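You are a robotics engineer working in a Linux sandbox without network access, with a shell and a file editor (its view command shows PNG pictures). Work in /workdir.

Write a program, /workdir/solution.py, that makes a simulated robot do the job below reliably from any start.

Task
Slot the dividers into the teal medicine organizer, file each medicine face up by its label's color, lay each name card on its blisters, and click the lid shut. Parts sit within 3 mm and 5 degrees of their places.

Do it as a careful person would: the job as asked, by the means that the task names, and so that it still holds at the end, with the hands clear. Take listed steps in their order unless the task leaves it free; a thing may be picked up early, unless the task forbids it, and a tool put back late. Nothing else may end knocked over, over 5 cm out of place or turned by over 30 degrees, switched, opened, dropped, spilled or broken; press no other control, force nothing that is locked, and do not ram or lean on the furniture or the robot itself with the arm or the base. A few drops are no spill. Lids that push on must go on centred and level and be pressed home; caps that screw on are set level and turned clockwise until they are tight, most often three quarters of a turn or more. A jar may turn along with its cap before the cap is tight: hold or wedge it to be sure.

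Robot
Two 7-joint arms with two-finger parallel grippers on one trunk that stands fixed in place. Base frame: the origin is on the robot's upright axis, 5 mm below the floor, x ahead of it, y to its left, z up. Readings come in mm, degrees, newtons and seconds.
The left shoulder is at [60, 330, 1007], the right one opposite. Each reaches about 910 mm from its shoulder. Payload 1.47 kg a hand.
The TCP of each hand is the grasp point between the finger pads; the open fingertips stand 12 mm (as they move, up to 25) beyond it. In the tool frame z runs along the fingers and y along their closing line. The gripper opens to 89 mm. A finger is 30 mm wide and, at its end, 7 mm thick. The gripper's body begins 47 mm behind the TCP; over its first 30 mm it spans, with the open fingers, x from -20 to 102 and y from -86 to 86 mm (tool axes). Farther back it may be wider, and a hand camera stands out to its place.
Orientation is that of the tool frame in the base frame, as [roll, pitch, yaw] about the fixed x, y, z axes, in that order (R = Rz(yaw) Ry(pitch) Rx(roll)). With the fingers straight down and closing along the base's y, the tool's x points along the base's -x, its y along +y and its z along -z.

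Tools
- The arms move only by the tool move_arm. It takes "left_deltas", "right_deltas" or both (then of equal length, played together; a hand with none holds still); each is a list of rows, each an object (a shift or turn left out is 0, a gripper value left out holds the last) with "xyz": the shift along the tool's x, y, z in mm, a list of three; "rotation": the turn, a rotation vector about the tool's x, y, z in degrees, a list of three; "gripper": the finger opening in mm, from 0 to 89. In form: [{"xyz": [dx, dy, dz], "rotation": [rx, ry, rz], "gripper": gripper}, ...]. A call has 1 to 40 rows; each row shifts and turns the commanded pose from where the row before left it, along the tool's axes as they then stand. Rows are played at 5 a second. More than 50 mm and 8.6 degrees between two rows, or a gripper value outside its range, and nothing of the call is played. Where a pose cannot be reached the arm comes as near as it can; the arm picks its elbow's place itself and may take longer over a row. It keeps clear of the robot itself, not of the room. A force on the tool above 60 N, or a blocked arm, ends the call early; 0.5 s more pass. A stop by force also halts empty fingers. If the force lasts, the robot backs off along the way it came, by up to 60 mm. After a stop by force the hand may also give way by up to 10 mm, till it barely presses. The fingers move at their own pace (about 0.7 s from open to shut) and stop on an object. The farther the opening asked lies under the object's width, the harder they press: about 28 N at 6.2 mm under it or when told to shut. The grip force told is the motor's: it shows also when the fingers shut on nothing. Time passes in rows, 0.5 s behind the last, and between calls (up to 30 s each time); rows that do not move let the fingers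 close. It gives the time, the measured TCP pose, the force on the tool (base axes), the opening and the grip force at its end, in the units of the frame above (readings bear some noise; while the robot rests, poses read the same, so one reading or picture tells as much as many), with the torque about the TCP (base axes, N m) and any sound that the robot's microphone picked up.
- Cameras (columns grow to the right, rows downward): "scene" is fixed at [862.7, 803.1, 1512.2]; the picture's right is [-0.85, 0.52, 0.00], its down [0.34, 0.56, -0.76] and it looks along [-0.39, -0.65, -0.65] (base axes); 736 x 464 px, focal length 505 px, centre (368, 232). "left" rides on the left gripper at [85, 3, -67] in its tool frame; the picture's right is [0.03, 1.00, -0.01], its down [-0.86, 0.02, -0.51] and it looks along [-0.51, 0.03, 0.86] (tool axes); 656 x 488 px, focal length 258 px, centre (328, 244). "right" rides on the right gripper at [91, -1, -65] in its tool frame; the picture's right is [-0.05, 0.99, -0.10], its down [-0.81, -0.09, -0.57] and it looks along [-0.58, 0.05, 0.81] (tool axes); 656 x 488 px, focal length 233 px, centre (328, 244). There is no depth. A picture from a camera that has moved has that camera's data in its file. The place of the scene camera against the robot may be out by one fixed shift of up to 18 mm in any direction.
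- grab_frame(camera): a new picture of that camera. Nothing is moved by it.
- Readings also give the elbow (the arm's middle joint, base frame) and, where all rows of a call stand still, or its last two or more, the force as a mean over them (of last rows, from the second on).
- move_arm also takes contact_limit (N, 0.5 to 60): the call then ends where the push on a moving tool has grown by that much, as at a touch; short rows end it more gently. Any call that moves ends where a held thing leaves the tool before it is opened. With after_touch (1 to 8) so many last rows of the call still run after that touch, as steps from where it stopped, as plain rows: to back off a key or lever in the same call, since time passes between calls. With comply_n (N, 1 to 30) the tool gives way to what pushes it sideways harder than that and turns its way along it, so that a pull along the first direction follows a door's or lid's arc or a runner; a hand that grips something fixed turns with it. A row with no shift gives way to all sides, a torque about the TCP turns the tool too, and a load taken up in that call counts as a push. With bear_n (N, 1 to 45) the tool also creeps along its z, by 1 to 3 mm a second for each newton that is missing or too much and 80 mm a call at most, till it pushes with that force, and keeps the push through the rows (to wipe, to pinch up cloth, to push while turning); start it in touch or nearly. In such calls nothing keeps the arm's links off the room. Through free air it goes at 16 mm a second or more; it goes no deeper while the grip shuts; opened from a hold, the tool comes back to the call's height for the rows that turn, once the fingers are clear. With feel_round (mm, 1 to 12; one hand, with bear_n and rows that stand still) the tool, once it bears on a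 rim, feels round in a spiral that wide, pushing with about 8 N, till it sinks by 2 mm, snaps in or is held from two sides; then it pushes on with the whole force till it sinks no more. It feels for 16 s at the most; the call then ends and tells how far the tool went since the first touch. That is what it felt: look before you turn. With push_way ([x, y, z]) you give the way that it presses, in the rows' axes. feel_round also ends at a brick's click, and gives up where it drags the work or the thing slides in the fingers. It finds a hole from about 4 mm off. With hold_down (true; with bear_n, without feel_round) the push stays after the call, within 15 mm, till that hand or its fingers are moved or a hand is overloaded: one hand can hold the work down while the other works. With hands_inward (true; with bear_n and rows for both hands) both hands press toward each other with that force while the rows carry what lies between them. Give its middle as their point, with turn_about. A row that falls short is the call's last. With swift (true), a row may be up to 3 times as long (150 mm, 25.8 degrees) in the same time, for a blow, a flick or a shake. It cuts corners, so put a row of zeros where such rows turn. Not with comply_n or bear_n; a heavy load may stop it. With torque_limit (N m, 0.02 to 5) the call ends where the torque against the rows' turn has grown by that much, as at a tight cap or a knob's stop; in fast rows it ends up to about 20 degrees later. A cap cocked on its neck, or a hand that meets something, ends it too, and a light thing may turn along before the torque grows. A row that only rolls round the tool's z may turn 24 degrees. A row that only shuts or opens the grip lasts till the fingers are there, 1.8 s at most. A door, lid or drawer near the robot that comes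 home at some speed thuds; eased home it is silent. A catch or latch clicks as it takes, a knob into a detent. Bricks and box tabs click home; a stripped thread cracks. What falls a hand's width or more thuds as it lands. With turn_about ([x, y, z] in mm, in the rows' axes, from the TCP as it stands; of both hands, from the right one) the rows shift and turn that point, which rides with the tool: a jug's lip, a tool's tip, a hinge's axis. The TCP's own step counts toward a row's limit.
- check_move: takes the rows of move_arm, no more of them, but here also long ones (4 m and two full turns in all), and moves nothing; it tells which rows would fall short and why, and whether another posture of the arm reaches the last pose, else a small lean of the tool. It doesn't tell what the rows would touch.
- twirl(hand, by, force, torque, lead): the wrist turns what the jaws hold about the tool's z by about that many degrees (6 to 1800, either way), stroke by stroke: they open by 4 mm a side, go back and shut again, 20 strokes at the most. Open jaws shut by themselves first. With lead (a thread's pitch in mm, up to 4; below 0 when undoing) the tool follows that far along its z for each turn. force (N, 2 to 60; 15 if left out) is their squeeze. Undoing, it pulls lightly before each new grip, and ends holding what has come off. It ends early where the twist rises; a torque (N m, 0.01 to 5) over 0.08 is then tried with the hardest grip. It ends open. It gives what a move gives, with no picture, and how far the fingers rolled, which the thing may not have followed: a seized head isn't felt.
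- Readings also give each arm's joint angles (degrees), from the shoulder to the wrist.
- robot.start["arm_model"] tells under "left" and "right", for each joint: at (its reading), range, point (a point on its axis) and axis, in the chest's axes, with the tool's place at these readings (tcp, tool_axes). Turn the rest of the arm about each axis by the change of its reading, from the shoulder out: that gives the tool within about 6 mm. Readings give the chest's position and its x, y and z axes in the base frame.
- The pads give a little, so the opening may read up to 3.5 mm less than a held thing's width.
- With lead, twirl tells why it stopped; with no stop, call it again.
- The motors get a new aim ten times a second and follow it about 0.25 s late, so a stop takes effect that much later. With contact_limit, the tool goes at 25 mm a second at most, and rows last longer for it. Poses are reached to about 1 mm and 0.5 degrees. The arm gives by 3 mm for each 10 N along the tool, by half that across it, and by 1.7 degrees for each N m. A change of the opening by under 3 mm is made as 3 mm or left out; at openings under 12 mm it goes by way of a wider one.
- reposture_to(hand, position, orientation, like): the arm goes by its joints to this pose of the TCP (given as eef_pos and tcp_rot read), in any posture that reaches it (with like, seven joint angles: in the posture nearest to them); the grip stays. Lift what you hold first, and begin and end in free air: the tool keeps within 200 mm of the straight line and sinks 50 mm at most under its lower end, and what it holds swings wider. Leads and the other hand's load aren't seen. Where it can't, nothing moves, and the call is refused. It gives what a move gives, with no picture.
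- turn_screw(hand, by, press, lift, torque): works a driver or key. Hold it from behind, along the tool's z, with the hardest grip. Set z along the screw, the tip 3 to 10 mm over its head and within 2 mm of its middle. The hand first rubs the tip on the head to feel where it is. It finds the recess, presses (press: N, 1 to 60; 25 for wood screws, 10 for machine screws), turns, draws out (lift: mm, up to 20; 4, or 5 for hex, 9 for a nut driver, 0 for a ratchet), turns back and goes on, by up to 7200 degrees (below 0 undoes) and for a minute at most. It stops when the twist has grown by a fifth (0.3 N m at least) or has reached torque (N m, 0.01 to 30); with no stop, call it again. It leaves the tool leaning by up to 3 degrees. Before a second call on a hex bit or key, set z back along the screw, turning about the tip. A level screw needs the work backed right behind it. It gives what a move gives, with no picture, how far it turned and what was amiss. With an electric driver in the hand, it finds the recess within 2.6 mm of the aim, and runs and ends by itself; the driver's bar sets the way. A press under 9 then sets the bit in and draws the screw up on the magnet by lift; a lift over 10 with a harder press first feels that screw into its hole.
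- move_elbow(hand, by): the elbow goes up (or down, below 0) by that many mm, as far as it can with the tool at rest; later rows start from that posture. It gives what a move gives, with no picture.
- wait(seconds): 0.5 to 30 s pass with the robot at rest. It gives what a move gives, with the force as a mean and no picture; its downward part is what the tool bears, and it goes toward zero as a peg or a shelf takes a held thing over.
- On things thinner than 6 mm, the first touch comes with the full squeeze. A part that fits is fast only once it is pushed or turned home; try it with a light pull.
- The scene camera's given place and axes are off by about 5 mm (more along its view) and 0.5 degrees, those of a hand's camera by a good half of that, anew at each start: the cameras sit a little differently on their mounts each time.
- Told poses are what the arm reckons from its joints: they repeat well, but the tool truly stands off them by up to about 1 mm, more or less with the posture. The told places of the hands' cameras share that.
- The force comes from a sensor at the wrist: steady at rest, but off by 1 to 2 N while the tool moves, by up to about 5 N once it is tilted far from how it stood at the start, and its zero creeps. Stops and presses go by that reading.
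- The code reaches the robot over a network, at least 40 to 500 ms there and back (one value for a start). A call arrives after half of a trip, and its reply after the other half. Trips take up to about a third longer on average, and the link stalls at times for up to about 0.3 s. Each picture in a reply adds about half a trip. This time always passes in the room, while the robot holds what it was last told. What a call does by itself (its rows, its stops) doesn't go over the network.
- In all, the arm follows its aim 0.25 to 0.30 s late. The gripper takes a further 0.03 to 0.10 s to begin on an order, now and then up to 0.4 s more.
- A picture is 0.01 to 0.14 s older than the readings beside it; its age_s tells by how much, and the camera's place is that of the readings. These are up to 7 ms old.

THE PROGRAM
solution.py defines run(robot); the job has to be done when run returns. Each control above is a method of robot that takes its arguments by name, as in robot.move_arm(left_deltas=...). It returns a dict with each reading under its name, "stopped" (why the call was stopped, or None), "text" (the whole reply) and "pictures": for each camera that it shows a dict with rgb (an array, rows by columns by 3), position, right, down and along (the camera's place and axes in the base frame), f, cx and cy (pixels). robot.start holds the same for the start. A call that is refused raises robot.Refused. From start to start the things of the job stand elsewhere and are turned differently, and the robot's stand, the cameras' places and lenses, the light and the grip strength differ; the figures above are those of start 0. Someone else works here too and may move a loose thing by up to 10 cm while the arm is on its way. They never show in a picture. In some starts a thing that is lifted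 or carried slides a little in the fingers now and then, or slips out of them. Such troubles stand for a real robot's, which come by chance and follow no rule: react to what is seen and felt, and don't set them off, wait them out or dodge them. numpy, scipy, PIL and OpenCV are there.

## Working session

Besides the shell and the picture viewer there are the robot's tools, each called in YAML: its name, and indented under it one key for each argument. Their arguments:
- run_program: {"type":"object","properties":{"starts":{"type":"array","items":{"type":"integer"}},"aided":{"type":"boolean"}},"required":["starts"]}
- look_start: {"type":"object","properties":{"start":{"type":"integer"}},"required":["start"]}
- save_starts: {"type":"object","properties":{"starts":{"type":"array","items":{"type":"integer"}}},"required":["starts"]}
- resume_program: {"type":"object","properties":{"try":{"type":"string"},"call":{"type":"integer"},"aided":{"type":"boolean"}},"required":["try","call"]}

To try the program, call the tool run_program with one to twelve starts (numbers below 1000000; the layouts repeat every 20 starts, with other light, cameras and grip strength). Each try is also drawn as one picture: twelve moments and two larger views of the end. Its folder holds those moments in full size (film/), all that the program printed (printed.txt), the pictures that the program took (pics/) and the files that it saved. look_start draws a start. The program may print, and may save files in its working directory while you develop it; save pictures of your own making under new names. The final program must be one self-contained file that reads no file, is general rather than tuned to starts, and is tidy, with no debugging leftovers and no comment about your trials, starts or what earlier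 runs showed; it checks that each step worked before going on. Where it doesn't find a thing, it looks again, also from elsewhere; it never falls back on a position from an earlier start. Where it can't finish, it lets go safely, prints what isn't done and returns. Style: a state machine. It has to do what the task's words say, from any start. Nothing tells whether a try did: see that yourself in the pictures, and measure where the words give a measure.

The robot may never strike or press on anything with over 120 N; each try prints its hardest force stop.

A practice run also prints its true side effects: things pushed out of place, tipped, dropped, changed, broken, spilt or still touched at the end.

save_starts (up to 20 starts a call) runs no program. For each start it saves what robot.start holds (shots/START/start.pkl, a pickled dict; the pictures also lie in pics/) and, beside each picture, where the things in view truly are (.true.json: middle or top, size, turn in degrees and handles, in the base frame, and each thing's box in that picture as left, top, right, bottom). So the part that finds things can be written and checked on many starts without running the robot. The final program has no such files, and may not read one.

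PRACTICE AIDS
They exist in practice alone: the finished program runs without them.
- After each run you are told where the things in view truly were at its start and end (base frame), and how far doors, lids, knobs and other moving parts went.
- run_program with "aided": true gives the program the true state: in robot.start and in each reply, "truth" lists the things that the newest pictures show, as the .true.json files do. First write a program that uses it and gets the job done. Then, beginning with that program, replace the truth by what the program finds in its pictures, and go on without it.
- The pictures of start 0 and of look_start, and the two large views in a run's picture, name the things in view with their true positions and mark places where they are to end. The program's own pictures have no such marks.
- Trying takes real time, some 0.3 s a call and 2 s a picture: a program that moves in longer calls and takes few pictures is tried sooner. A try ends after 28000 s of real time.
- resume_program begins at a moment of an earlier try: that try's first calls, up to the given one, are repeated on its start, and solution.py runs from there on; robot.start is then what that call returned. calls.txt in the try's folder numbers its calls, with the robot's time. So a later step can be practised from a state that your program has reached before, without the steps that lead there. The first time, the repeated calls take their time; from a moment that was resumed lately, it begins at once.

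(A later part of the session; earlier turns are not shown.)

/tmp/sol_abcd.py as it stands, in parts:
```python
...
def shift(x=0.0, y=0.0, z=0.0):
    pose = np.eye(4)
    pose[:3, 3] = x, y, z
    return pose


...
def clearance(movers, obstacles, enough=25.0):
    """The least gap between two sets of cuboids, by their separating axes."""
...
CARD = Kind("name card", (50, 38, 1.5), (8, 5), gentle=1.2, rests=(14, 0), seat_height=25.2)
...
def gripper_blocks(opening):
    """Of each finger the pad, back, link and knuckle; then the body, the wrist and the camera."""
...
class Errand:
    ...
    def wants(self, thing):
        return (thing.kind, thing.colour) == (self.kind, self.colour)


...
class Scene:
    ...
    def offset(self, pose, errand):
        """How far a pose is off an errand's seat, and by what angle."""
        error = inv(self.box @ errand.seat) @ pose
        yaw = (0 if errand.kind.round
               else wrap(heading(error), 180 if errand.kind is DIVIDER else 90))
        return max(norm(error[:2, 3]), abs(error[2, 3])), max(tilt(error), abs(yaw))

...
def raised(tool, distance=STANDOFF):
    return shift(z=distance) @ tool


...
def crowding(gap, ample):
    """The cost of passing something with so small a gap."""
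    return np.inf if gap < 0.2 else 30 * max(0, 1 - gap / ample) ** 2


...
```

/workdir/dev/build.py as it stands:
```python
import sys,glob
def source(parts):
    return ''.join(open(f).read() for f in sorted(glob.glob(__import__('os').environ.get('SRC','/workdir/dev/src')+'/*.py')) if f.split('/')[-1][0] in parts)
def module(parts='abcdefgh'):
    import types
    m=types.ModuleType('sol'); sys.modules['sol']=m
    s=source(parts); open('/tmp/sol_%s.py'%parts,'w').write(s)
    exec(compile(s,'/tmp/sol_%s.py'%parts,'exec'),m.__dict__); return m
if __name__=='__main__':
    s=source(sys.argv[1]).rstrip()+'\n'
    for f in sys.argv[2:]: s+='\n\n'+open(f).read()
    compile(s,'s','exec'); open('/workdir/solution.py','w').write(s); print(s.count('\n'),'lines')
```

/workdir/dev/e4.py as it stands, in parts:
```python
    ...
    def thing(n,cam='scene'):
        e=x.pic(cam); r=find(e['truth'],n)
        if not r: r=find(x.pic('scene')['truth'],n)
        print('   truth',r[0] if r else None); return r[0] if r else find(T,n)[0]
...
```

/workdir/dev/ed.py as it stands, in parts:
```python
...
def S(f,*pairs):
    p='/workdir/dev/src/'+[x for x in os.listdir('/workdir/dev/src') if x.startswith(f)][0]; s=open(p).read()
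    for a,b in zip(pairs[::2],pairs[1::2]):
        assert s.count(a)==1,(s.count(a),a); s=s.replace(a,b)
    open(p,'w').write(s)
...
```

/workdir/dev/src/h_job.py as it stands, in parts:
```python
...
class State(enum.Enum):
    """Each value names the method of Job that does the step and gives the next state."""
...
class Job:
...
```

```bash
cd /workdir; cd dev && cat L F; ./L 036_start459 70 170 | cut -c1-170 | grep -v "pic\|BOX" | head -90
```

```text
#!/bin/bash
python3 /workdir/dev/lg.py "$@" | sed 's/ el [0-9]* j.*tw [0-9]*//; s/ e\[.*//' | cut -c1-160
#!/bin/bash
/workdir/dev/L $1 $2 $3 | grep -v "^-- [cgp]\|pic " | sed 's/STOP.*/STOP/; s/^\([0-9]*\) [0-9.]* /\1 /' | cut -c1-100
70 134.9 r n12 416.0 -239.1 879.1 | -179.9 0.0 -8.4 | F 0.1 -0.1 -0.2 | g o 20.0 0.0 cont=4
71 135.9 r n2 416.3 -239.4 872.1 | 180 0.1 -8.8 | F 0.2 -0.1 -0.1 | g o 20.0 0.0 cont=3
72 137.3 r n2 416.3 -239.2 872.1 | 180 0.1 -8.8 | F 0.2 0.2 -0.2 | g 0.0 o 2.0 20.2
73 138.7 r n4 416.5 -239.5 933.7 | 180 0.1 -8.8 | F 0.3 -0.2 -0.3 | g o 2.0 19.6
-- carry
74 141.1 r n9 400.4 93.6 933.0 | 179.8 0.0 -0.2 | F 0.4 0.4 0.2 | g o 0.0 19.4 STOP row 9 (right hand): the held thing left the tool;
PRINT carry: the white divider slipped out of the fingers
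-- let_go
75 144.2 r n13 399.8 93.7 995.0 | 179.9 -0.1 -0.2 | F 0.0 0.0 -0.1 | g o 0.0 19.4 cont=12
-- search
76 149.1 r n21 437.2 25.3 974.4 | -179.9 0.0 143.4 | F 0.1 0.3 0.2 | g 89.0 o 88.9 0.0
78 151.1 r n6 395.7 -144.7 1006.3 | 179.9 0.0 148.8 | F 0.2 0.2 0.0 | g 89.0 o 88.9 0.0
80 152.9 r n6 566.6 -205.9 1005.0 | -179.9 -0.2 153.9 | F 0.1 0.3 0.1 | g 89.0 o 88.9 0.1
82 156.2 r n13 455.3 -274.8 1005.3 | 179.7 -0.1 67.7 | F 0.0 0.1 0.1 | g 89.0 o 88.9 0.0
84 158.1 r n5 525.4 -134.1 1005.9 | -179.9 0.2 42.7 | F 0.2 -0.2 -0.1 | g 89.0 o 88.9 0.0
86 159.8 r n5 416.8 -35.0 975.2 | -180 0.0 69.7 | F 0.3 0.2 0.3 | g 89.0 o 88.9 0.1
88 163.4 r n14 299.2 -540.6 1085.8 | -180 -0.1 -11.2 | F 0.0 0.1 -0.1 | g o 88.9 0.1
89 reposture_to {'hand': 'right', 'position': [299.8, -539.9, 1085.7510872708149], 'orientation' None
90 170.9 l n17 435.8 84.9 975.6 | -180 0.1 -133.0 | F -0.7 0.3 -0.3 | g 89.0 o 88.9 0.0
92 173.0 l n6 397.0 256.0 1005.3 | -179.8 -0.1 -132.3 | F -0.2 0.0 0.0 | g 89.0 o 88.9 0.0
94 174.8 l n6 567.4 314.5 1004.6 | -180 -0.1 -142.0 | F -0.3 -0.2 0.0 | g 89.0 o 88.9 0.1
96 178.3 l n14 455.7 385.4 1007.5 | -179.8 0.1 -52.0 | F -1.0 -0.1 -0.1 | g 89.0 o 88.9 0.1
98 180.2 l n5 526.8 244.4 1005.0 | -179.8 -0.1 -30.3 | F -0.5 -0.1 -0.3 | g 89.0 o 88.9 0.1
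100 181.9 l n5 416.5 145.7 975.9 | 179.8 0.0 -57.3 | F -0.5 -0.1 0.0 | g 89.0 o 88.9 0.2
-- drag
102 216.4 l n19 404.3 38.2 918.6 | 179.9 0.0 179.9 | F -1.0 -0.3 0.5 | g 0.0 o 0.0 19.3
103 219.4 l n12 404.7 38.2 863.9 | 179.8 0.0 -180 | F -0.6 -0.3 0.1 | g o 0.0 19.1 cont=3
104 221.6 l n11 405.2 38.2 855.7 | -179.7 -0.2 180 | F -0.8 0.1 0.5 | g o 0.0 18.1 cont=3 STOP row 8 (left hand): force; the commanded pose now lies on the row'
105 222.7 l n5 404.8 38.4 855.7 | -179.7 -0.2 180 | F -0.9 -0.1 0.5 | g o 0.0 17.7 cont=3 STOP row 3 (left hand): force; the commanded pose now lies on the row'
106 224.1 l n4 405.2 38.2 855.6 | -179.4 0.1 -154.4 | F -0.4 -0.2 3.9 | g o 0.0 18.0 bear=3
107 225.9 l n6 405.0 37.9 915.5 | -179.5 0.0 -154.6 | F -1.0 -0.3 -0.3 | g o 0.0 19.2
-- check
109 229.6 l n15 405.1 37.7 941.3 | -179.5 0.3 -59.6 | F -0.6 -0.4 0.1 | g o 0.0 18.9
PRINT check: the white divider is off its place
-- approach white divider cost 72 lean 13
111 235.4 l n14 299.7 540.6 1084.8 | 179.9 0.0 21.6 | F -0.9 -0.6 0.0 | g o 0.0 19.3
112 reposture_to {'hand': 'left', 'position': [299.8, 540.1, 1085.077513296636], 'orientation': [None
113 240.6 r n16 399.0 54.9 938.9 | -170.2 7.9 65.9 | F -0.1 0.4 -0.3 | g 75.0 o 74.8 0.0
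115 244.3 r n15 399.2 54.7 915.2 | -170.3 7.7 161.2 | F 0.3 0.3 0.5 | g 75.0 o 74.8 0.1
FIT divider 0.69 107 off 53.5 80.4 E [-0.1 -0.1 3.1] -25.9
-- approach white divider cost 147 lean 33
117 250.8 r n18 299.0 -539.7 1087.0 | 179.8 0.4 70.6 | F -0.1 0.2 -0.3 | g o 74.8 0.1
118 255.6 l n21 386.7 139.2 938.7 | -168.7 -31.6 -119.5 | F -0.3 -0.3 -0.5 | g 39.5 o 40.0 0.0
120 256.9 l n3 405.6 75.2 914.2 | -168.8 -31.5 -120.0 | F -0.4 -0.2 -0.4 | g 39.5 o 40.0 0.1
FIT divider 0.81 136 off 54.0 90.0 E [0.2 -0.3 -0.5] -26.4
-- drag
122 262.2 l n11 405.6 39.2 919.1 | 179.9 0.2 -179.6 | F -0.7 -0.3 0.4 | g 0.0 o 0.0 19.8
123 265.2 l n12 404.2 38.3 863.6 | 179.9 0.2 180 | F -0.7 -0.3 -0.2 | g o 0.0 19.0 cont=3
124 267.6 l n11 404.6 38.2 855.7 | -179.9 -0.5 -180 | F -1.0 -0.4 0.7 | g o 0.0 17.9 cont=3 STOP row 9 (left hand): force; the commanded pose now lies on the ro
125 268.7 l n5 404.5 38.3 855.7 | -179.9 -0.5 -180 | F -0.9 -0.3 0.6 | g o 0.0 17.6 cont=3 STOP row 3 (left hand): force; the commanded pose now lies on the row
126 270.1 l n4 404.2 38.8 855.6 | -179.9 0.0 -154.7 | F -1.2 0.3 3.1 | g o 0.0 17.9 bear=3
127 271.9 l n6 404.7 38.7 916.3 | -179.9 0.1 -154.8 | F 0.0 -0.4 -0.2 | g o 0.0 19.6
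-- check
129 275.6 l n15 404.2 38.7 941.8 | -179.9 0.1 -59.7 | F -0.5 -0.1 -0.1 | g o 0.0 19.8
PRINT check: the white divider is off its place
-- approach white divider cost 111 lean 19
131 280.6 l n9 407.9 64.7 939.5 | 160.8 0.6 -111.0 | F -0.5 -0.9 0.5 | g 75.0 o 75.7 0.0
133 284.3 l n15 407.5 65.3 915.4 | 160.9 1.0 -15.7 | F -0.3 -0.1 -0.4 | g 75.0 o 75.7 0.1
FIT divider 0.85 115 off 53.8 90.0 E [-0.1 -0.2 -0.5] -26.1
-- drag
135 292.2 l n24 403.5 39.2 918.5 | -180 0.5 -179.8 | F -0.4 0.0 -0.5 | g 0.0 o 0.0 19.5
136 295.2 l n12 403.6 39.0 863.8 | -179.8 -0.2 -179.7 | F -0.6 -0.2 -0.1 | g o 0.0 19.8 cont=3
137 297.4 l n11 403.5 39.1 855.8 | -179.8 -0.2 179.8 | F -0.5 -0.5 0.0 | g o 0.0 17.5 cont=3 STOP row 8 (left hand): force; the commanded pose now lies on the r
138 298.4 l n5 403.7 38.8 855.8 | -179.8 -0.2 179.8 | F -0.7 0.1 0.2 | g o 0.0 17.8 cont=3 STOP row 2 (left hand): force; the commanded pose now lies on the row
139 299.8 l n4 404.1 39.5 855.5 | 180 0.2 -154.8 | F -0.4 -0.1 3.3 | g o 0.0 17.6 bear=3
140 301.6 l n6 403.6 39.4 915.7 | -179.9 0.2 -154.8 | F -0.6 -0.3 -0.5 | g o 0.0 19.7
-- check
142 305.4 l n15 403.4 39.0 941.2 | -179.9 0.2 -60.0 | F -0.9 -0.7 -0.1 | g o 0.0 19.8
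PRINT check: the white divider is off its place
-- drag
144 312.1 l n18 404.7 38.3 917.0 | 179.9 -0.4 -179.9 | F -0.6 -0.3 0.3 | g 0.0 o 0.0 19.4
145 315.1 l n12 404.3 38.0 864.4 | -179.8 0.1 -179.9 | F -0.3 -0.6 0.2 | g o 0.0 19.6 cont=3
146 317.3 l n11 404.0 38.4 855.6 | -179.9 0.0 -179.9 | F -0.7 -0.6 0.4 | g o 0.0 18.1 cont=3 STOP row 8 (left hand): force; the commanded pose now lies on the r
147 318.4 l n5 404.3 38.1 855.6 | -179.9 0.0 -179.9 | F -0.5 -0.2 0.5 | g o 0.0 18.2 cont=3 STOP row 3 (left hand): force; the commanded pose now lies on the ro
148 319.8 l n4 404.4 37.6 855.5 | -179.7 0.2 -154.8 | F -1.0 0.5 3.8 | g o 0.0 18.1 bear=3
149 321.6 l n6 404.4 37.4 916.2 | -179.7 0.1 -155.0 | F -0.3 -0.3 -0.2 | g o 0.0 19.2
-- check
151 325.3 l n15 404.3 37.3 941.3 | -179.6 0.5 -60.0 | F -0.6 -0.4 -0.1 | g o 0.0 19.8
PRINT check: the white divider is off its place
-- drag
153 332.0 l n18 405.1 35.9 917.1 | -179.9 -0.1 180 | F -0.6 -0.4 -0.3 | g 0.0 o 0.0 19.6
154 335.2 l n12 404.7 37.4 864.4 | -179.9 -0.2 -179.9 | F -0.3 -0.4 0.1 | g o 0.0 19.1 cont=3
155 337.4 l n11 405.1 36.0 855.6 | -179.9 -0.1 -179.9 | F -1.3 0.0 2.7 | g o 0.0 19.9 cont=3 STOP row 8 (left hand): force; the commanded pose now lies on the r
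156 338.6 l n6 405.1 35.8 855.7 | 179.7 0.2 -179.9 | F -0.9 -0.6 0.7 | g o 0.0 18.2 cont=3 STOP row 3 (left hand): force; the commanded pose now lies on the row
157 339.9 l n4 405.2 36.2 855.5 | 179.7 0.1 -154.9 | F -0.9 -0.1 2.8 | g o 0.0 18.0 bear=3
158 341.8 l n6 405.1 36.3 916.2 | 179.7 0.2 -155.0 | F -0.5 -0.5 -0.1 | g o 0.0 19.2
-- check
160 345.5 l n15 405.3 36.4 941.6 | 179.7 -0.1 -59.9 | F -0.6 0.1 0.3 | g o 0.0 19.8
PRINT check: the white divider is off its place
-- approach white divider cost 86 lean 0
```

```bash
cd /workdir/dev && ./F 036_start447 266 283 | cut -c1-200; ./F 036_start446 290 303 | cut -c1-200
```

```text
266 r n7 326.2 -150.2 925.4 | -179.7 0.0 81.8 | F 0.0 0.6 1.1 | g o 37.6 1.9
BOX 0.94 263 moved 0.5 E [0.3 -0.1 0.6] -0.2
268 r n2 325.1 -150.6 912.8 | -179.7 0.0 81.8 | F 0.0 0.6 1.3 | g o 37.6 2.1
269 r n11 325.2 -150.3 862.8 | 179.7 0.1 81.8 | F 0.3 0.7 1.0 | g o 37.6 1.6 cont=4
271 r n2 325.0 -150.3 862.7 | 179.7 0.0 81.8 | F -0.1 0.7 1.2 | g 41.0 o 40.8 0.0
272 r n5 325.3 -150.3 925.0 | 179.6 0.0 81.8 | F 0.2 0.7 0.9 | g o 40.8 0.1
274 r n3 368.1 -202.4 949.4 | 179.7 0.0 81.7 | F 0.6 0.6 1.2 | g o 40.8 0.1
BOX 0.93 483 moved 0.6 E [-0.1 -0.3 0.4] 0.1
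CHK name card 0.91 2 off 1.4 0.1 E [0.7 0. 0.3] 0
PRINT check: the pink name card is off its place
-- approach pink name card cost 58 lean 0
276 r n2 369.8 -201.0 949.4 | 179.6 0.0 81.8 | F 0.4 0.5 0.9 | g 41.5 o 40.8 0.1
278 r n3 324.6 -149.5 925.7 | -179.7 0.0 82.3 | F 0.5 0.4 1.0 | g 41.5 o 40.8 0.0
BOX 0.91 493 moved 0.2 E [-0.1 -0.5 0.5] 0.0
FIT name card 0.91 2 off 1.4 0.2 E [0.7 0. 0.4] -0.1
280 r n12 326.6 -150.0 877.0 | -179.7 0.0 81.8 | F 0.0 0.5 2.4 | g o 40.8 0.0 cont=4 STOP
281 r n3 326.9 -149.6 876.9 | -179.9 0.0 81.7 | F 0.5 0.8 1.5 | g o 40.8 0.3 cont=4 STOP
PRINT grasp: the hand met something on its way to the pink name card
-- let_go
282 r n13 326.5 -149.8 938.7 | -179.9 -0.1 81.7 | F 0.4 0.6 1.1 | g o 40.8 0.0 cont=12
-- search
283 r n9 366.9 -109.9 968.8 | -180 0.0 135.5 | F 0.6 0.7 0.9 | g 89.0 o 88.8 0.1
290 r n5 532.7 111.4 927.9 | -179.8 0.1 79.8 | F -0.2 0.3 -0.2 | g o 40.9 0.2
292 r n3 475.7 75.8 952.4 | -179.8 0.0 79.8 | F -0.2 0.2 -0.4 | g o 40.9 0.1
BOX 0.89 373 moved 0.3 E [-0.3 -0.7 -0.4] -0.2
CHK name card 0.67 2 off 2.3 0.2 E [0.5 0.2 -0.4] -0.4
PRINT check: the blue name card is off its place
-- approach blue name card cost 61 lean 0
294 r n17 297.7 -539.7 1083.1 | 180 -0.1 -6.0 | F -0.3 0.5 -0.4 | g o 40.9 0.1
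295 reposture_to {'hand': 'right', 'position': [299.9, -540.0, 1081.6310122249504], 'orientation' No
296 l n12 492.4 164.9 953.2 | -180 -0.2 -100.5 | F -0.1 0.6 0.1 | g 41.5 o 40.9 0.1
298 l n3 533.3 111.8 926.1 | -179.8 0.1 -100.4 | F 0.2 0.4 0.4 | g 41.5 o 40.9 0.0
BOX 0.93 538 moved 2.7 E [0.4 1.8 -0.9] 0.1
FIT name card 0.67 2 off 1.8 0.2 E [-1.6 -0.2 -1.] -0.1
300 l n11 532.5 113.7 873.1 | 179.7 -0.2 -100.0 | F 0.1 0.2 0.1 | g o 40.9 0.0 cont=4
301 l n3 533.4 113.3 864.1 | -179.8 0.1 -99.9 | F 0.1 0.4 0.3 | g o 40.9 0.0 cont=3
302 l n3 533.3 113.6 863.9 | -179.8 0.1 -99.9 | F 0.1 0.5 0.3 | g 41.5 37.5 o 37.6 2.1
303 l n4 533.1 113.8 926.0 | -179.8 0.1 -99.9 | F -0.2 0.7 -0.1 | g o 37.6 1.6
```

```bash
cd /workdir/dev && cat track.py | head -20; python3 track.py 036_start459 divider 100 200 | cut -c1-150 | tail -20; ./F 036_start459 162 200 | grep -v "^[0-9]* [lr] n[0-9]* .* g 89" | head -30
```

```text
"""track.py RUN name lo hi : true poses of a thing (box frame) at each picture"""
from vd import *
run,name,lo,hi=sys.argv[1],sys.argv[2],int(sys.argv[3]),int(sys.argv[4])
st,recs=load(run); last=None; B=None
for r in recs:
    if r['truth']:
        b=true_box(r['truth']); B=B if b is None else b
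    if lo<=r['n']<=hi and r['truth']:
        s=' '.join('%s y%d t%d'%(np.round(moved(inv(B),t['centre']),1),wrap(t['yaw']-heading(B)),t['tilt']) for t in r['truth'] if name in t['name'])
        if s and s!=last: print(r['n'],r['state'],s,'| box',np.round(B[:3,3]),round(heading(B))); last=s
101 search [  -6.5 -199.    23. ] y81 t0 [ 36.5 -37.   22. ] y90 t0 [36.5 38.  22. ] y90 t0 [-32.5 -16.    5. ] y-180 t90 | box [438.  55. 826.] 0
108 check [  -6.5 -199.    23. ] y81 t0 [ 36.5 -37.   22. ] y90 t0 [36.5 38.  22. ] y90 t0 [-32.5 -16.    5. ] y-180 t90 [ -13.5 -247.     7. ] y-99 t
116 approach [  -6.5 -199.    23. ] y81 t0 [ 36.5 -37.   22. ] y90 t0 [36.5 38.  22. ] y90 t0 [-32.5 -16.    5. ] y-180 t90 | box [438.  55. 826.] 0
128 check [  -6.5 -199.    23. ] y81 t0 [ 36.5 -37.   22. ] y90 t0 [36.5 38.  22. ] y90 t0 [-33.5 -16.    5. ] y-180 t90 [ -13.5 -247.     7. ] y-99 t
132 approach [  -6.5 -199.    23. ] y81 t0 [ 36.5 -37.   22. ] y90 t0 [36.5 38.  22. ] y90 t0 [-33.5 -16.    5. ] y-180 t90 | box [438.  55. 826.] 0
141 check [  -6.5 -199.    23. ] y81 t0 [ 36.5 -37.   22. ] y90 t0 [36.5 38.  22. ] y90 t0 [-32.5 -17.    5. ] y-180 t90 [ -13.5 -247.     7. ] y-99 t
150 check [  -6.5 -199.    23. ] y81 t0 [ 36.5 -37.   22. ] y90 t0 [36.5 38.  22. ] y90 t0 [-32.5 -18.    5. ] y-180 t90 [ -13.5 -247.     7. ] y-99 t
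159 check [  -6.5 -199.    23. ] y81 t0 [ 36.5 -37.   22. ] y90 t0 [36.5 38.  22. ] y90 t0 [-31.5 -21.    5. ] y-180 t90 [ -13.5 -247.     7. ] y-99 t
190 carry [  -6.5 -201.    23. ] y81 t0 [ 37.5 -38.   22. ] y90 t0 [37.5 37.  22. ] y90 t0 [-36.5 -41.   85. ] y89 t0 [ -13.5 -249.     7. ] y-99 t0 |
193 place [  -6.5 -200.    23. ] y81 t0 [ 37.5 -38.   22. ] y90 t0 [36.5 37.  22. ] y90 t0 [-36.5 -37.   22. ] y90 t0 | box [438.  56. 826.] 0
196 check [  -6.5 -200.    23. ] y81 t0 [ 37.5 -38.   22. ] y90 t0 [36.5 37.  22. ] y90 t0 [-36.5 -37.   22. ] y90 t0 [ -13.5 -248.     7. ] y-99 t0 |
198 check [  -6.5 -200.    23. ] y81 t0 [ 37.5 -38.   22. ] y90 t0 [36.5 37.  22. ] y90 t0 [-36.5 -37.   22. ] y90 t0 | box [438.  56. 826.] 0
162 l n10 397.2 38.6 936.5 | 179.7 -0.2 -120.1 | F -0.5 -0.3 -0.2 | g 75.0 o 74.8 0.0
164 l n15 397.0 38.8 911.0 | -179.7 -0.1 -24.5 | F -0.4 -0.2 -0.1 | g 75.0 o 74.8 0.0
BOX 0.90 872 moved 0.5 E [-0.9 0 -0.7] 0.0
FIT divider 0.90 129 off 18.1 90.0 E [-0.4 -0.4 -0.7] -24.5
-- approach white divider cost 84 lean 0
166 l n14 300.1 541.3 1084.5 | 179.7 0.2 57.5 | F -0.4 -0.5 0.0 | g o 74.8 0.1
167 reposture_to {'hand': 'left', 'position': [299.8, 540.1, 1085.3192750623155], 'orientation': Non
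168 r n15 396.6 39.3 936.3 | -180 0.0 60.5 | F 0.0 0.4 -0.2 | g 75.0 o 74.8 0.1
170 r n15 397.4 37.7 911.2 | -180 0.0 155.6 | F 0.3 0.4 0.0 | g 75.0 o 74.8 0.0
BOX 0.89 847 moved 0.9 E [-0.1 -0.3 -0.5] -0.1
FIT divider 0.96 152 off 17.7 90.0 E [0.1 0.3 -0.5] -24.8
172 r n11 398.6 37.3 857.6 | -179.9 -0.1 155.0 | F 0.1 0.1 0.1 | g o 74.8 0.0 cont=4
173 r n9 397.9 38.3 846.8 | 180 -0.1 155.0 | F 0.2 0.4 0.3 | g o 74.8 0.0 cont=3 STOP
174 r n4 397.7 38.1 846.8 | 180 -0.1 155.0 | F 0.3 0.4 0.4 | g o 74.8 0.1 cont=3 STOP
175 r n2 397.0 37.8 847.7 | 180 0.0 155.4 | F 0.1 0.6 0.7 | g 72.0 o 71.9 0.1
176 r n5 397.1 38.0 847.7 | 180 0.0 155.4 | F 0.1 0.5 0.5 | g o 71.9 0.2 cont=3 STOP
177 r n5 397.6 37.9 847.7 | 180 0.0 155.4 | F -0.1 0.5 0.2 | g o 71.9 0.5 cont=3 STOP
178 r n2 397.8 37.8 849.0 | 180 0.0 155.4 | F -0.4 -0.1 3.4 | g 65.0 o 69.3 18.9
179 r n4 397.1 37.3 909.9 | 180 0.0 155.4 | F 0.2 0.4 -0.2 | g o 69.3 18.7
-- hand_over
180 r n16 398.4 48.9 994.9 | 179.8 -45.1 65.3 | F 0.5 -0.8 -0.2 | g o 69.3 18.9
181 l n18 426.4 109.6 1035.0 | -135.3 0.4 155.2 | F -0.4 -0.2 -0.3 | g 18.0 o 18.0 0.0
182 l n11 410.5 75.0 997.1 | -134.9 -0.1 155.2 | F -0.2 0.1 -0.2 | g o 18.0 0.0 cont=4
183 l n3 407.8 70.0 991.3 | -134.9 -0.1 155.2 | F -0.4 0.2 -0.2 | g o 18.0 0.1 cont=3
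184 l n2 407.8 69.8 991.5 | -135.2 0.4 155.2 | F -1.5 -1.9 0.8 | g 0.0 o 2.0 20.2
185 r n2 398.3 48.6 995.1 | 179.7 -45.2 65.4 | F 0.6 -0.7 -0.3 | g 75.0 o 75.2 0.0
186 r n6 379.4 9.1 1038.9 | 179.6 -45.1 65.4 | F 0.4 -0.7 0.1 | g o 75.2 0.2
187 r n19 298.7 -539.9 1085.6 | -180 0.2 -22.7 | F 0.1 0.5 0.2 | g o 75.2 0.0
188 l n40 401.6 24.5 940.7 | -178.3 -6.3 -130.4 | F -0.7 -0.6 -0.4 | g o 2.0 20.6
189 l n8 400.5 16.6 932.1 | 180 -0.3 179.4 | F -0.5 -0.3 -0.3 | g o 2.0 19.9
```

```bash
cd /workdir/dev && for s in 441 455 446 447 462; do echo == $s; grep -n -- "^-- drag\|^-- approach\|PRINT\|CHK" ../runs/036_start$s/log.txt | grep -i "card\|drag" | sed 's/^[0-9]*://; s/ name card//; s/PRINT //; s/the hand met something on its way to the/MET/; s/  */ /g; s/-- approach/A/; s/check: the//; s/grasp: //' | cut -c1-60 | tr '\n' ';' | cut -c1-2200; echo; done
```

```text
== 441
A pink cost 21 lean 0; CHK 0.86 2 off 1.3 0.1 E [-0.5 -0.1 -0.7] 0.5; pink is off its place;A pink cost 58 lean 0;MET pink;A pink cost 55 lean 0; CHK 0.66 2 off 0.9 0.2 E [-0.2 -1. -1.4] -0.2;A green cost 22 lean 0; CHK 0.73 2 off 1.5 0.5 E [ 0.3 0. -0.6] 0.2; green is off its place;A green cost 56 lean 0;MET green;A green cost 59 lean 0;MET green;A green cost 62 lean 20;MET green;A green cost 63 lean 20;MET green;A green cost 65 lean 20;MET green;A green cost 69 lean 20;MET green;A green cost 61 lean 0;MET green;A green cost 64 lean 0;MET green;A green cost 66 lean 20;MET green;A green cost 66 lean 20;MET green;A green cost 69 lean 20; CHK 0.67 2 off 0.8 0.5 E [-0.2 0.3 -0.3] 0.6;A blue cost 23 lean 10; CHK 0.67 2 off 3.0 0.8 E [ 0.2 0.3 -1.1] 0.3; blue is off its place;A blue cost 55 lean 0;MET blue;A blue cost 59 lean 0;MET blue;A blue cost 61 lean 20;MET blue;A blue cost 63 lean 20;MET blue;A blue cost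 68 lean 20;MET blue;A blue cost 63 lean 20; CHK 0.99 2 off 2.7 0.4 E [ 0.2 0.4 -0.7] 0.4; blue is off its place;A blue cost 59 lean 0; CHK 0.94 2 off 0.9 0.3 E [ 0. -0. -0.8] 0.2; CHK 0.73 2 off 0.7 0.1 E [ 0.4 -0. -1.2] -0.1; CHK 0.70 2 off 0.4 0.3 E [-0.4 0.6 -0.8] 0.3;

== 455
A blue cost 19 lean 0; CHK 0.64 2 off 3.7 0.1 E [ 0. -0. 0.6] -0.3; blue is off its place;A blue cost 49 lean 0; CHK 0.67 2 off 1.3 0.1 E [-1.1 -0.5 -0.8] -0.2;A green cost 19 lean 0; CHK 0.73 2 off 1.0 0.1 E [-0.9 0.5 0.7] 0.0; green is off its place;A green cost 51 lean 0;MET green;A green cost 130 lean 3;approach: the green is not where it was;A green cost 57 lean 0;MET green;A green cost 59 lean 5;MET green;A green cost 56 lean 20;MET green;A green cost 61 lean 20;MET green;A green cost 65 lean 20;MET green;A green cost 58 lean 0;MET green;-- drag ; green is not seen where it was left;A pink cost 27 lean 0; CHK 0.61 2 off 1.6 0.5 E [-0.4 -0.4 0.1] 0.1; pink is off its place;A pink cost 48 lean 0; CHK 0.99 2 off 0.6 0.1 E [-0.6 -0.3 0.3] 0.3;Not done: green, lid;

== 446
A blue cost 20 lean 0; CHK 0.67 2 off 2.3 0.2 E [ 0.5 0.2 -0.4] -0.4; blue is off its place;A blue cost 61 lean 0; CHK 0.67 2 off 0.6 0.3 E [-1.9 -0.3 -1.1] 0.2;A pink cost 20 lean 0; CHK 0.93 2 off 0.8 0.6 E [ 0.8 -0.3 -0.2] -0.0; pink is off its place;A pink cost 51 lean 0; CHK 0.93 2 off 0.2 0.2 E [ 0.5 -0.9 0. ] -0.8;A green cost 20 lean 0; CHK 0.96 2 off 2.2 0.0 E [-0.4 -0.3 1. ] -0.5; green is off its place;A green cost 58 lean 0;MET green;A green cost 56 lean 0; CHK 0.74 2 off 1.1 0.6 E [-1.1 -0.8 -0.7] 0.3; CHK 0.66 2 off 0.2 0.0 E [ 0.8 -0.6 -0.3] -0.5; CHK 0.91 2 off 0.7 0.6 E [-1.8 -0.1 -0.7] 0.4;

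== 447
A pink cost 18 lean 0; CHK 0.91 2 off 1.4 0.1 E [0.7 0. 0.3] -0.0; pink is off its place;A pink cost 58 lean 0;MET pink;A pink cost 58 lean 0;MET pink;A pink cost 61 lean 20;MET pink;A pink cost 62 lean 20;MET pink;A pink cost 62 lean 20;MET pink;A pink cost 60 lean 20; CHK 0.70 2 off 0.1 0.5 E [-0.4 -0.1 0.3] -0.2;A blue cost 19 lean 0; CHK 0.66 2 off 2.0 0.2 E [0.1 0.4 0.5] 0.4; blue is off its place;A blue cost 54 lean 0;MET blue;A blue cost 52 lean 0;MET blue;A blue cost 59 lean 20;MET blue;-- drag ;drag: the cannot be got at;A blue cost 65 lean 20;MET blue;A blue cost 59 lean 20;MET blue;A blue cost 61 lean 20;MET blue;A blue cost 70 lean 40;MET blue;A blue cost 68 lean 40;MET blue;A green cost 19 lean 0; CHK 0.97 2 off 3.6 0.0 E [-0.2 -0.2 -0. ] 0.1; green is off its place;A green cost 51 lean 0; CHK 0.91 2 off 1.1 0.1 E [0.4 0. 0.6] -0.0;Not done: blue, lid;

== 462
A blue cost 21 lean 0; CHK 0.74 2 off 2.3 0.0 E [ 0.3 -0.4 -0.5] 0.7; blue is off its place;A blue cost 52 lean 0; CHK 0.90 2 off 0.7 0.3 E [-0.1 -0.8 -0.6] -0.0;A pink cost 21 lean 0; CHK 0.73 2 off 2.5 0.1 E [ 0.2 -0.1 -0.7] -0.3; pink is off its place;A pink cost 51 lean 0;MET pink;A pink cost 57 lean 0; CHK None; CHK None; pink is not seen where it was left;-- drag ;drag: the cannot be got at;-- drag ;drag: the cannot be got at;-- drag ;drag: the cannot be got at;A pink cost 131 lean 5;-- drag ;drag: the cannot be got at;-- drag ;drag: the cannot be got at;A pink cost 130 lean 5;hand_over: the fingers missed the pink;-- drag ;drag: the cannot be got at;A green cost 40 lean 25; CHK 0.73 2 off 2.6 0.8 E [-1.2 -0.1 -0.7] 0.7; green is off its place;A green cost 56 lean 0;MET green;A green cost 57 lean 0;MET green;A green cost 64 lean 20;MET green;A green cost 66 lean 20;MET green;A green cost 64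 lean 20;MET green;choose: no pink is seen where a hand can take it;Not done: green, pink name card, lid;
```

```bash
cd /workdir && rm -rf tmp/src_1100 && cp -r dev/src tmp/src_1100 && cd dev && cat ed.py && python3 - <<'EOF'
from ed import *
S('d_',"""        if (norm(slide[:2]) < 50 and way[1, 0, 3] >= min(start[0, 3], scene.box[0, 3] - 60)
                and clearance(way @ plate, obstacles) > -1):""",
"""        if (5 + abs(slide[3]) / 2.5 < norm(slide[:2]) < 50      # it turns only while it slides
                and way[1, 0, 3] >= min(start[0, 3], scene.box[0, 3] - 60)
                and clearance(way @ plate, obstacles) > -1):""",
"""                 + crowding(clearance(tools[:, None] @ gripper_blocks(0), obstacles), 6))""",
"""                 + crowding(clearance(raised(tools, 3)[:, None] @ gripper_blocks(0), obstacles), 6))""")
S('h_',"""        options = [(plan, errand, thing) for errand, thing in pairs
""","""        for self.errand, self.thing in pairs:
            if scene.laid(self.thing, self.errand):
                self.errand.tries += 1
                return State.DRAG
        options = [(plan, errand, thing) for errand, thing in pairs
""",
"""            self.scene.things.remove(thing)
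            if distance""","""            self.scene.things.remove(thing)
            for other in self.scene.errands:    # tries spent on this thing do not count for its like
                other.tries *= other is errand or not other.wants(thing)
            if distance""")
S('b_',"""    def astray(self, thing):""","""    def laid(self, thing, errand):
        \"\"\"Whether a card has been laid on its blisters, where it is better slid than gripped.\"\"\"
        distance, angle = self.offset(thing.pose, errand)
        return thing.kind is CARD and errand.set_down and distance < 12 and angle < 12

    def astray(self, thing):""")
EOF
cd ..; cat > dev/x_off.py <<'EOF'
_seated=Job.seated_tool; _offs={}
def _off(self):
    e=self.errand
    if e.checks<1 and e.kind is CARD:
        if not _offs: _offs['rng']=np.random.default_rng(int(abs(self.scene.box[0,3])*1000)%100000)
        a=_offs.setdefault(e,_offs['rng'].uniform(-1,1,2))
        return self.scene.box@shift(1.5*a[0],np.sign(a[1])*3+2*a[1])@inv(self.scene.box)@_seated(self)
    return _seated(self)
Job.seated_tool=_off
Job.swing_lid=lambda self: State.RETIRE
EOF
python3 dev/build.py abcdefgh dev/truth.py dev/x_off.py dev/logged.py
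```

```text
def sub(p,*pairs):
    s=open(p).read()
    for a,b in zip(pairs[::2],pairs[1::2]):
        assert a in s,(p,a)
        s=s.replace(a,b)
    open(p,'w').write(s)
def between(p,a,b,new):
    s=open(p).read(); i=s.index(a); j=s.index(b,i+1) if b else len(s)
    open(p,'w').write(s[:i]+new+s[j:])
import os
def S(f,*pairs):
    p='/workdir/dev/src/'+[x for x in os.listdir('/workdir/dev/src') if x.startswith(f)][0]; s=open(p).read()
    for a,b in zip(pairs[::2],pairs[1::2]):
        assert s.count(a)==1,(s.count(a),a); s=s.replace(a,b)
    open(p,'w').write(s)
def B(f,a,b,new): between('/workdir/dev/src/'+[x for x in os.listdir('/workdir/dev/src') if x.startswith(f)][0],a,b,new)
2302 lines
```

run_program:
  starts: [455,446,447,462]
  aided: true

```text
start 455: the program ran to its end; ended at 542 s after 309 calls; force stops 0; side effects: none; picture: runs/037_start455/film.png
truly, at the start (base frame, mm): teal medicine organizer middle [380.0, 94.0, 839.0], turned -78.0 degrees; white divider middle [361.0, -116.0, 841.0], turned 135.0 degrees; white divider middle [383.0, -138.0, 841.0], turned 135.0 degrees; white divider middle [406.0, -161.0, 841.0], turned 135.0 degrees; white divider middle [429.0, -183.0, 841.0], turned 135.0 degrees; cold and cough carton middle [391.0, 269.0, 830.0], turned -140.0 degrees; antacid tub middle [275.0, 350.0, 834.0], turned 85.0 degrees; lip gel pot middle [391.0, 346.0, 830.0], turned -107.0 degrees; blue blister bundle middle [303.0, 257.0, 829.0], turned 51.0 degrees; cramp relief card middle [509.0, -238.0, 834.0], turned -79.0 degrees; green blister bundle middle [499.0, 462.0, 829.0], turned 19.0 degrees; gas relief card middle [476.0, -66.0, 834.0], turned -79.0 degrees; pink blister bundle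 middle [325.0, 437.0, 829.0], turned 32.0 degrees; allergy relief card middle [492.0, -152.0, 834.0], turned -79.0 degrees; teal medicine organizer lid middle [498.0, 120.0, 930.0], turned to 122.0 degrees (shut 0.0, open 122.0); scale tare button middle [534.0, 326.0, 837.0], slid to -0.0 (shut 0.0, open 2.0)
truly, at the end (base frame, mm): teal medicine organizer middle [380.0, 92.0, 839.0], turned -77.0 degrees; white divider middle [409.0, 137.0, 840.0], turned -77.0 degrees; white divider middle [425.0, 63.0, 840.0], turned -77.0 degrees; white divider middle [337.0, 121.0, 840.0], turned 103.0 degrees; white divider middle [353.0, 47.0, 840.0], turned 103.0 degrees; cold and cough carton middle [399.0, 174.0, 834.0], turned -77.0 degrees; antacid tub middle [416.0, 100.0, 838.0], turned 95.0 degrees; lip gel pot middle [433.0, 27.0, 834.0], turned -104.0 degrees; blue blister bundle middle [329.0, 158.0, 833.0], turned 103.0 degrees; cramp relief card middle [329.0, 157.0, 844.0], turned -78.0 degrees; green blister bundle middle [346.0, 84.0, 833.0], turned 103.0 degrees; gas relief card middle [344.0, 84.0, 844.0], turned -77.0 degrees; pink blister bundle middle [362.0, 9.0, 833.0], turned 103.0 degrees; allergy relief card middle [361.0, 10.0, 844.0], turned -77.0 degrees; sponge middle [478.0, 584.0, 835.0]; softgel blister middle [587.0, -522.0, 822.0], turned -53.0 degrees
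truly, parts that move: teal medicine organizer lid turns from 0 (shut) to 122 (open) degrees: 122 at the start, 122 to 122 on the way, 122 at the end; scale tare button slides from 0 (shut) to 2 (open) mm: -0 at the start, -0 to -0 on the way, -0 at the end; thermometer key slides from 0 (shut) to 2 (open) mm: -0 at the start, -0 to -0 on the way, -0 at the end; print key slides from 0 (shut) to 2 (open) mm: -0 at the start, -0 to -0 on the way, -0 at the end; next name key slides from 0 (shut) to 2 (open) mm: -0 at the start, -0 to -0 on the way, -0 at the end; left drawer slides from 0 (shut) to 340 (open) mm: 0 at the start, 0 to 0 on the way, 0 at the end
240 check: the blue name card is off its place
268 check: the green name card is off its place
297 check: the pink name card is off its place
308 Not done: lid
END n13 pib 1.4 blb 1.4 grb 1.3 yaw 1 tilt 0

start 446: the program ran to its end; ended at 604 s after 356 calls; force stops 0; side effects: none; picture: runs/037_start446/film.png
truly, at the start (base frame, mm): teal medicine organizer middle [554.0, 30.0, 843.0], turned -100.0 degrees; white divider middle [487.0, -170.0, 845.0], turned 88.0 degrees; white divider middle [486.0, -202.0, 845.0], turned 88.0 degrees; white divider middle [485.0, -234.0, 845.0], turned 88.0 degrees; white divider middle [484.0, -266.0, 845.0], turned 88.0 degrees; cold and cough carton middle [572.0, 197.0, 834.0], turned 70.0 degrees; antacid tub middle [713.0, 251.0, 838.0], turned 80.0 degrees; lip gel pot middle [650.0, 194.0, 834.0], turned 10.0 degrees; blue blister bundle middle [529.0, 330.0, 833.0], turned -127.0 degrees; cramp relief card middle [574.0, -330.0, 838.0], turned -103.0 degrees; green blister bundle middle [633.0, 415.0, 833.0], turned -158.0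 degrees; gas relief card middle [608.0, -181.0, 838.0], turned -103.0 degrees; pink blister bundle middle [648.0, 275.0, 833.0], turned -34.0 degrees; allergy relief card middle [591.0, -256.0, 838.0], turned -103.0 degrees; divider holder middle [486.0, -218.0, 830.0], turned -92.0 degrees; teal medicine organizer lid middle [673.0, 9.0, 933.0], turned to 122.0 degrees (shut 0.0, open 122.0)
truly, at the end (base frame, mm): teal medicine organizer middle [555.0, 31.0, 843.0], turned -101.0 degrees; white divider middle [527.0, 76.0, 844.0], turned 79.0 degrees; white divider middle [599.0, 61.0, 844.0], turned -101.0 degrees; white divider middle [585.0, -12.0, 844.0], turned -101.0 degrees; white divider middle [513.0, 1.0, 844.0], turned 79.0 degrees; cold and cough carton middle [607.0, 98.0, 838.0], turned 79.0 degrees; antacid tub middle [592.0, 25.0, 842.0], turned 85.0 degrees; lip gel pot middle [578.0, -50.0, 838.0], turned -7.0 degrees; blue blister bundle middle [534.0, 112.0, 837.0], turned -101.0 degrees; cramp relief card middle [533.0, 113.0, 848.0], turned -101.0 degrees; green blister bundle middle [521.0, 39.0, 837.0], turned -101.0 degrees; gas relief card middle [519.0, 38.0, 848.0], turned -101.0 degrees; pink blister bundle middle [506.0, -37.0, 837.0], turned -100.0 degrees; allergy relief card middle [505.0, -36.0, 848.0], turned -101.0 degrees; divider holder middle [486.0, -219.0, 830.0], turned -92.0 degrees; softgel blister middle [665.0, -595.0, 826.0], turned -78.0 degrees
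truly, parts that move: teal medicine organizer lid turns from 0 (shut) to 122 (open) degrees: 122 at the start, 122 to 122 on the way, 122 at the end; scale tare button slides from 0 (shut) to 2 (open) mm: -0 at the start, -0 to -0 on the way, -0 at the end; printer power key slides from 0 (shut) to 2 (open) mm: -0 at the start, -0 to -0 on the way, -0 at the end; next name key slides from 0 (shut) to 2 (open) mm: -0 at the start, -0 to -0 on the way, -0 at the end; left drawer slides from 0 (shut) to 340 (open) mm: 0 at the start, 0 to 0 on the way, 0 at the end
186 grasp: the fingers missed the purple tub
290 check: the blue name card is off its place
317 check: the pink name card is off its place
344 check: the green name card is off its place
355 Not done: lid
END n13 grb 1.9 bln 1.4 whd 1.3 yaw 1 tilt 0

start 447: the program ran to its end; ended at 634 s after 305 calls; force stops 0; side effects: none; picture: runs/037_start447/film.png
truly, at the start (base frame, mm): teal medicine organizer middle [352.0, -82.0, 840.0], turned -96.0 degrees; white divider middle [317.0, -284.0, 842.0], turned 83.0 degrees; white divider middle [313.0, -316.0, 842.0], turned 83.0 degrees; white divider middle [309.0, -348.0, 842.0], turned 83.0 degrees; white divider middle [305.0, -380.0, 842.0], turned 83.0 degrees; cold and cough carton middle [470.0, 172.0, 831.0], turned 124.0 degrees; antacid tub middle [522.0, 263.0, 835.0], turned 34.0 degrees; lip gel pot middle [463.0, 70.0, 831.0], turned -166.0 degrees; blue blister bundle middle [395.0, 158.0, 830.0], turned 138.0 degrees; cramp relief card middle [439.0, -447.0, 834.0], turned -99.0 degrees; green blister bundle middle [394.0, 255.0, 830.0], turned -25.0 degrees; gas relief card middle [464.0, -284.0, 834.0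], turned -99.0 degrees; pink blister bundle middle [360.0, 97.0, 830.0], turned -54.0 degrees; allergy relief card middle [451.0, -366.0, 834.0], turned -99.0 degrees; teal medicine organizer lid middle [473.0, -94.0, 931.0], turned to 122.0 degrees (shut 0.0, open 122.0); divider holder middle [311.0, -332.0, 827.0], turned -97.0 degrees
truly, at the end (base frame, mm): teal medicine organizer middle [353.0, -82.0, 840.0], turned -96.0 degrees; white divider middle [394.0, -48.0, 841.0], turned -96.0 degrees; white divider middle [312.0, -115.0, 841.0], turned 84.0 degrees; white divider middle [321.0, -41.0, 841.0], turned 84.0 degrees; white divider middle [386.0, -123.0, 841.0], turned -96.0 degrees; cold and cough carton middle [397.0, -11.0, 835.0], turned 83.0 degrees; antacid tub middle [390.0, -86.0, 839.0], turned 27.0 degrees; lip gel pot middle [382.0, -161.0, 836.0], turned 115.0 degrees; blue blister bundle middle [325.0, -3.0, 834.0], turned 84.0 degrees; cramp relief card middle [324.0, -3.0, 845.0], turned -96.0 degrees; green blister bundle middle [317.0, -79.0, 834.0], turned -96.0 degrees; gas relief card middle [317.0, -78.0, 845.0], turned -96.0 degrees; pink blister bundle middle [310.0, -153.0, 834.0], turned -96.0 degrees; allergy relief card middle [308.0, -154.0, 845.0], turned -96.0 degrees; digital thermometer middle [486.0, -514.0, 825.0], turned -99.0 degrees; thermometer key middle [494.0, -469.0, 830.0], slid to -0.0 (shut 0.0, open 2.0)
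truly, parts that move: teal medicine organizer lid turns from 0 (shut) to 122 (open) degrees: 122 at the start, 122 to 122 on the way, 122 at the end; printer power key slides from 0 (shut) to 2 (open) mm: -0 at the start, -0 to -0 on the way, -0 at the end; scale tare button slides from 0 (shut) to 2 (open) mm: -0 at the start, -0 to -0 on the way, -0 at the end; thermometer key slides from 0 (shut) to 2 (open) mm: -0 at the start, -0 to -0 on the way, -0 at the end; print key slides from 0 (shut) to 2 (open) mm: -0 at the start, -0 to -0 on the way, -0 at the end; next name key slides from 0 (shut) to 2 (open) mm: -0 at the start, -0 to -0 on the way, -0 at the end; left drawer slides from 0 (shut) to 340 (open) mm: 0 at the start, 0 to 0 on the way, 0 at the end
238 check: the pink name card is off its place
266 check: the blue name card is off its place
293 check: the green name card is off its place
304 Not done: lid
END n13 pin 1.4 whd 1.3 bln 0.9 yaw 1 tilt 0

start 462: the program ran to its end; ended at 542 s after 321 calls; force stops 0; side effects: none; picture: runs/037_start462/film.png
truly, at the start (base frame, mm): teal medicine organizer middle [475.0, 122.0, 842.0], turned -83.0 degrees; white divider middle [462.0, -45.0, 844.0], turned 89.0 degrees; white divider middle [461.0, -77.0, 844.0], turned 89.0 degrees; white divider middle [461.0, -109.0, 844.0], turned 89.0 degrees; white divider middle [464.0, -163.0, 839.0], turned 93.0 degrees; cold and cough carton middle [594.0, 310.0, 833.0], turned -50.0 degrees; antacid tub middle [524.0, 379.0, 837.0], turned -127.0 degrees; lip gel pot middle [431.0, 325.0, 833.0], turned -109.0 degrees; blue blister bundle middle [449.0, 452.0, 831.0], turned -35.0 degrees; cramp relief card middle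 [601.0, -146.0, 835.0], turned -90.0 degrees; green blister bundle middle [654.0, 490.0, 831.0], turned 179.0 degrees; gas relief card middle [601.0, 13.0, 835.0], turned -90.0 degrees; pink blister bundle middle [509.0, 286.0, 831.0], turned 46.0 degrees; allergy relief card middle [601.0, -66.0, 835.0], turned -90.0 degrees; divider holder middle [461.0, -93.0, 828.0], turned -91.0 degrees; teal medicine organizer lid middle [595.0, 137.0, 932.0], turned to 122.0 degrees (shut 0.0, open 122.0)
truly, at the end (base frame, mm): teal medicine organizer middle [475.0, 125.0, 842.0], turned -83.0 degrees; white divider middle [434.0, 159.0, 843.0], turned 97.0 degrees; white divider middle [444.0, 84.0, 843.0], turned 97.0 degrees; white divider middle [516.0, 92.0, 843.0], turned 97.0 degrees; white divider middle [508.0, 167.0, 843.0], turned -83.0 degrees; cold and cough carton middle [502.0, 206.0, 837.0], turned -83.0 degrees; antacid tub middle [512.0, 130.0, 841.0], turned -128.0 degrees; lip gel pot middle [521.0, 55.0, 837.0], turned -108.0 degrees; blue blister bundle middle [430.0, 195.0, 835.0], turned -83.0 degrees; cramp relief card middle [430.0, 195.0, 847.0], turned -83.0 degrees; green blister bundle middle [440.0, 120.0, 835.0], turned 97.0 degrees; gas relief card middle [439.0, 121.0, 847.0], turned -83.0 degrees; pink blister bundle middle [448.0, 47.0, 835.0], turned 97.0 degrees; allergy relief card middle [448.0, 47.0, 847.0], turned -83.0 degrees; softgel blister middle [573.0, -505.0, 824.0], turned -98.0 degrees; softgel blister middle [638.0, -458.0, 824.0], turned -93.0 degrees
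truly, parts that move: teal medicine organizer lid turns from 0 (shut) to 122 (open) degrees: 122 at the start, 122 to 122 on the way, 122 at the end; scale tare button slides from 0 (shut) to 2 (open) mm: -0 at the start, -0 to -0 on the way, -0 at the end; thermometer key slides from 0 (shut) to 1 (open) mm: -0 at the start, -0 to -0 on the way, -0 at the end; print key slides from 0 (shut) to 2 (open) mm: -0 at the start, -0 to -0 on the way, -0 at the end; next name key slides from 0 (shut) to 2 (open) mm: -0 at the start, -0 to -0 on the way, -0 at the end; printer power key slides from 0 (shut) to 2 (open) mm: -0 at the start, -0 to -0 on the way, -0 at the end; left drawer slides from 0 (shut) to 340 (open) mm: 0 at the start, 0 to 0 on the way, 0 at the end
139 check: the blue blister bundle is off its place
255 check: the blue name card is off its place
282 check: the pink name card is off its place
310 check: the green name card is off its place
320 Not done: lid
END n13 rec 1.8 pin 1.3 pib 1.3 yaw 0 tilt 0
```

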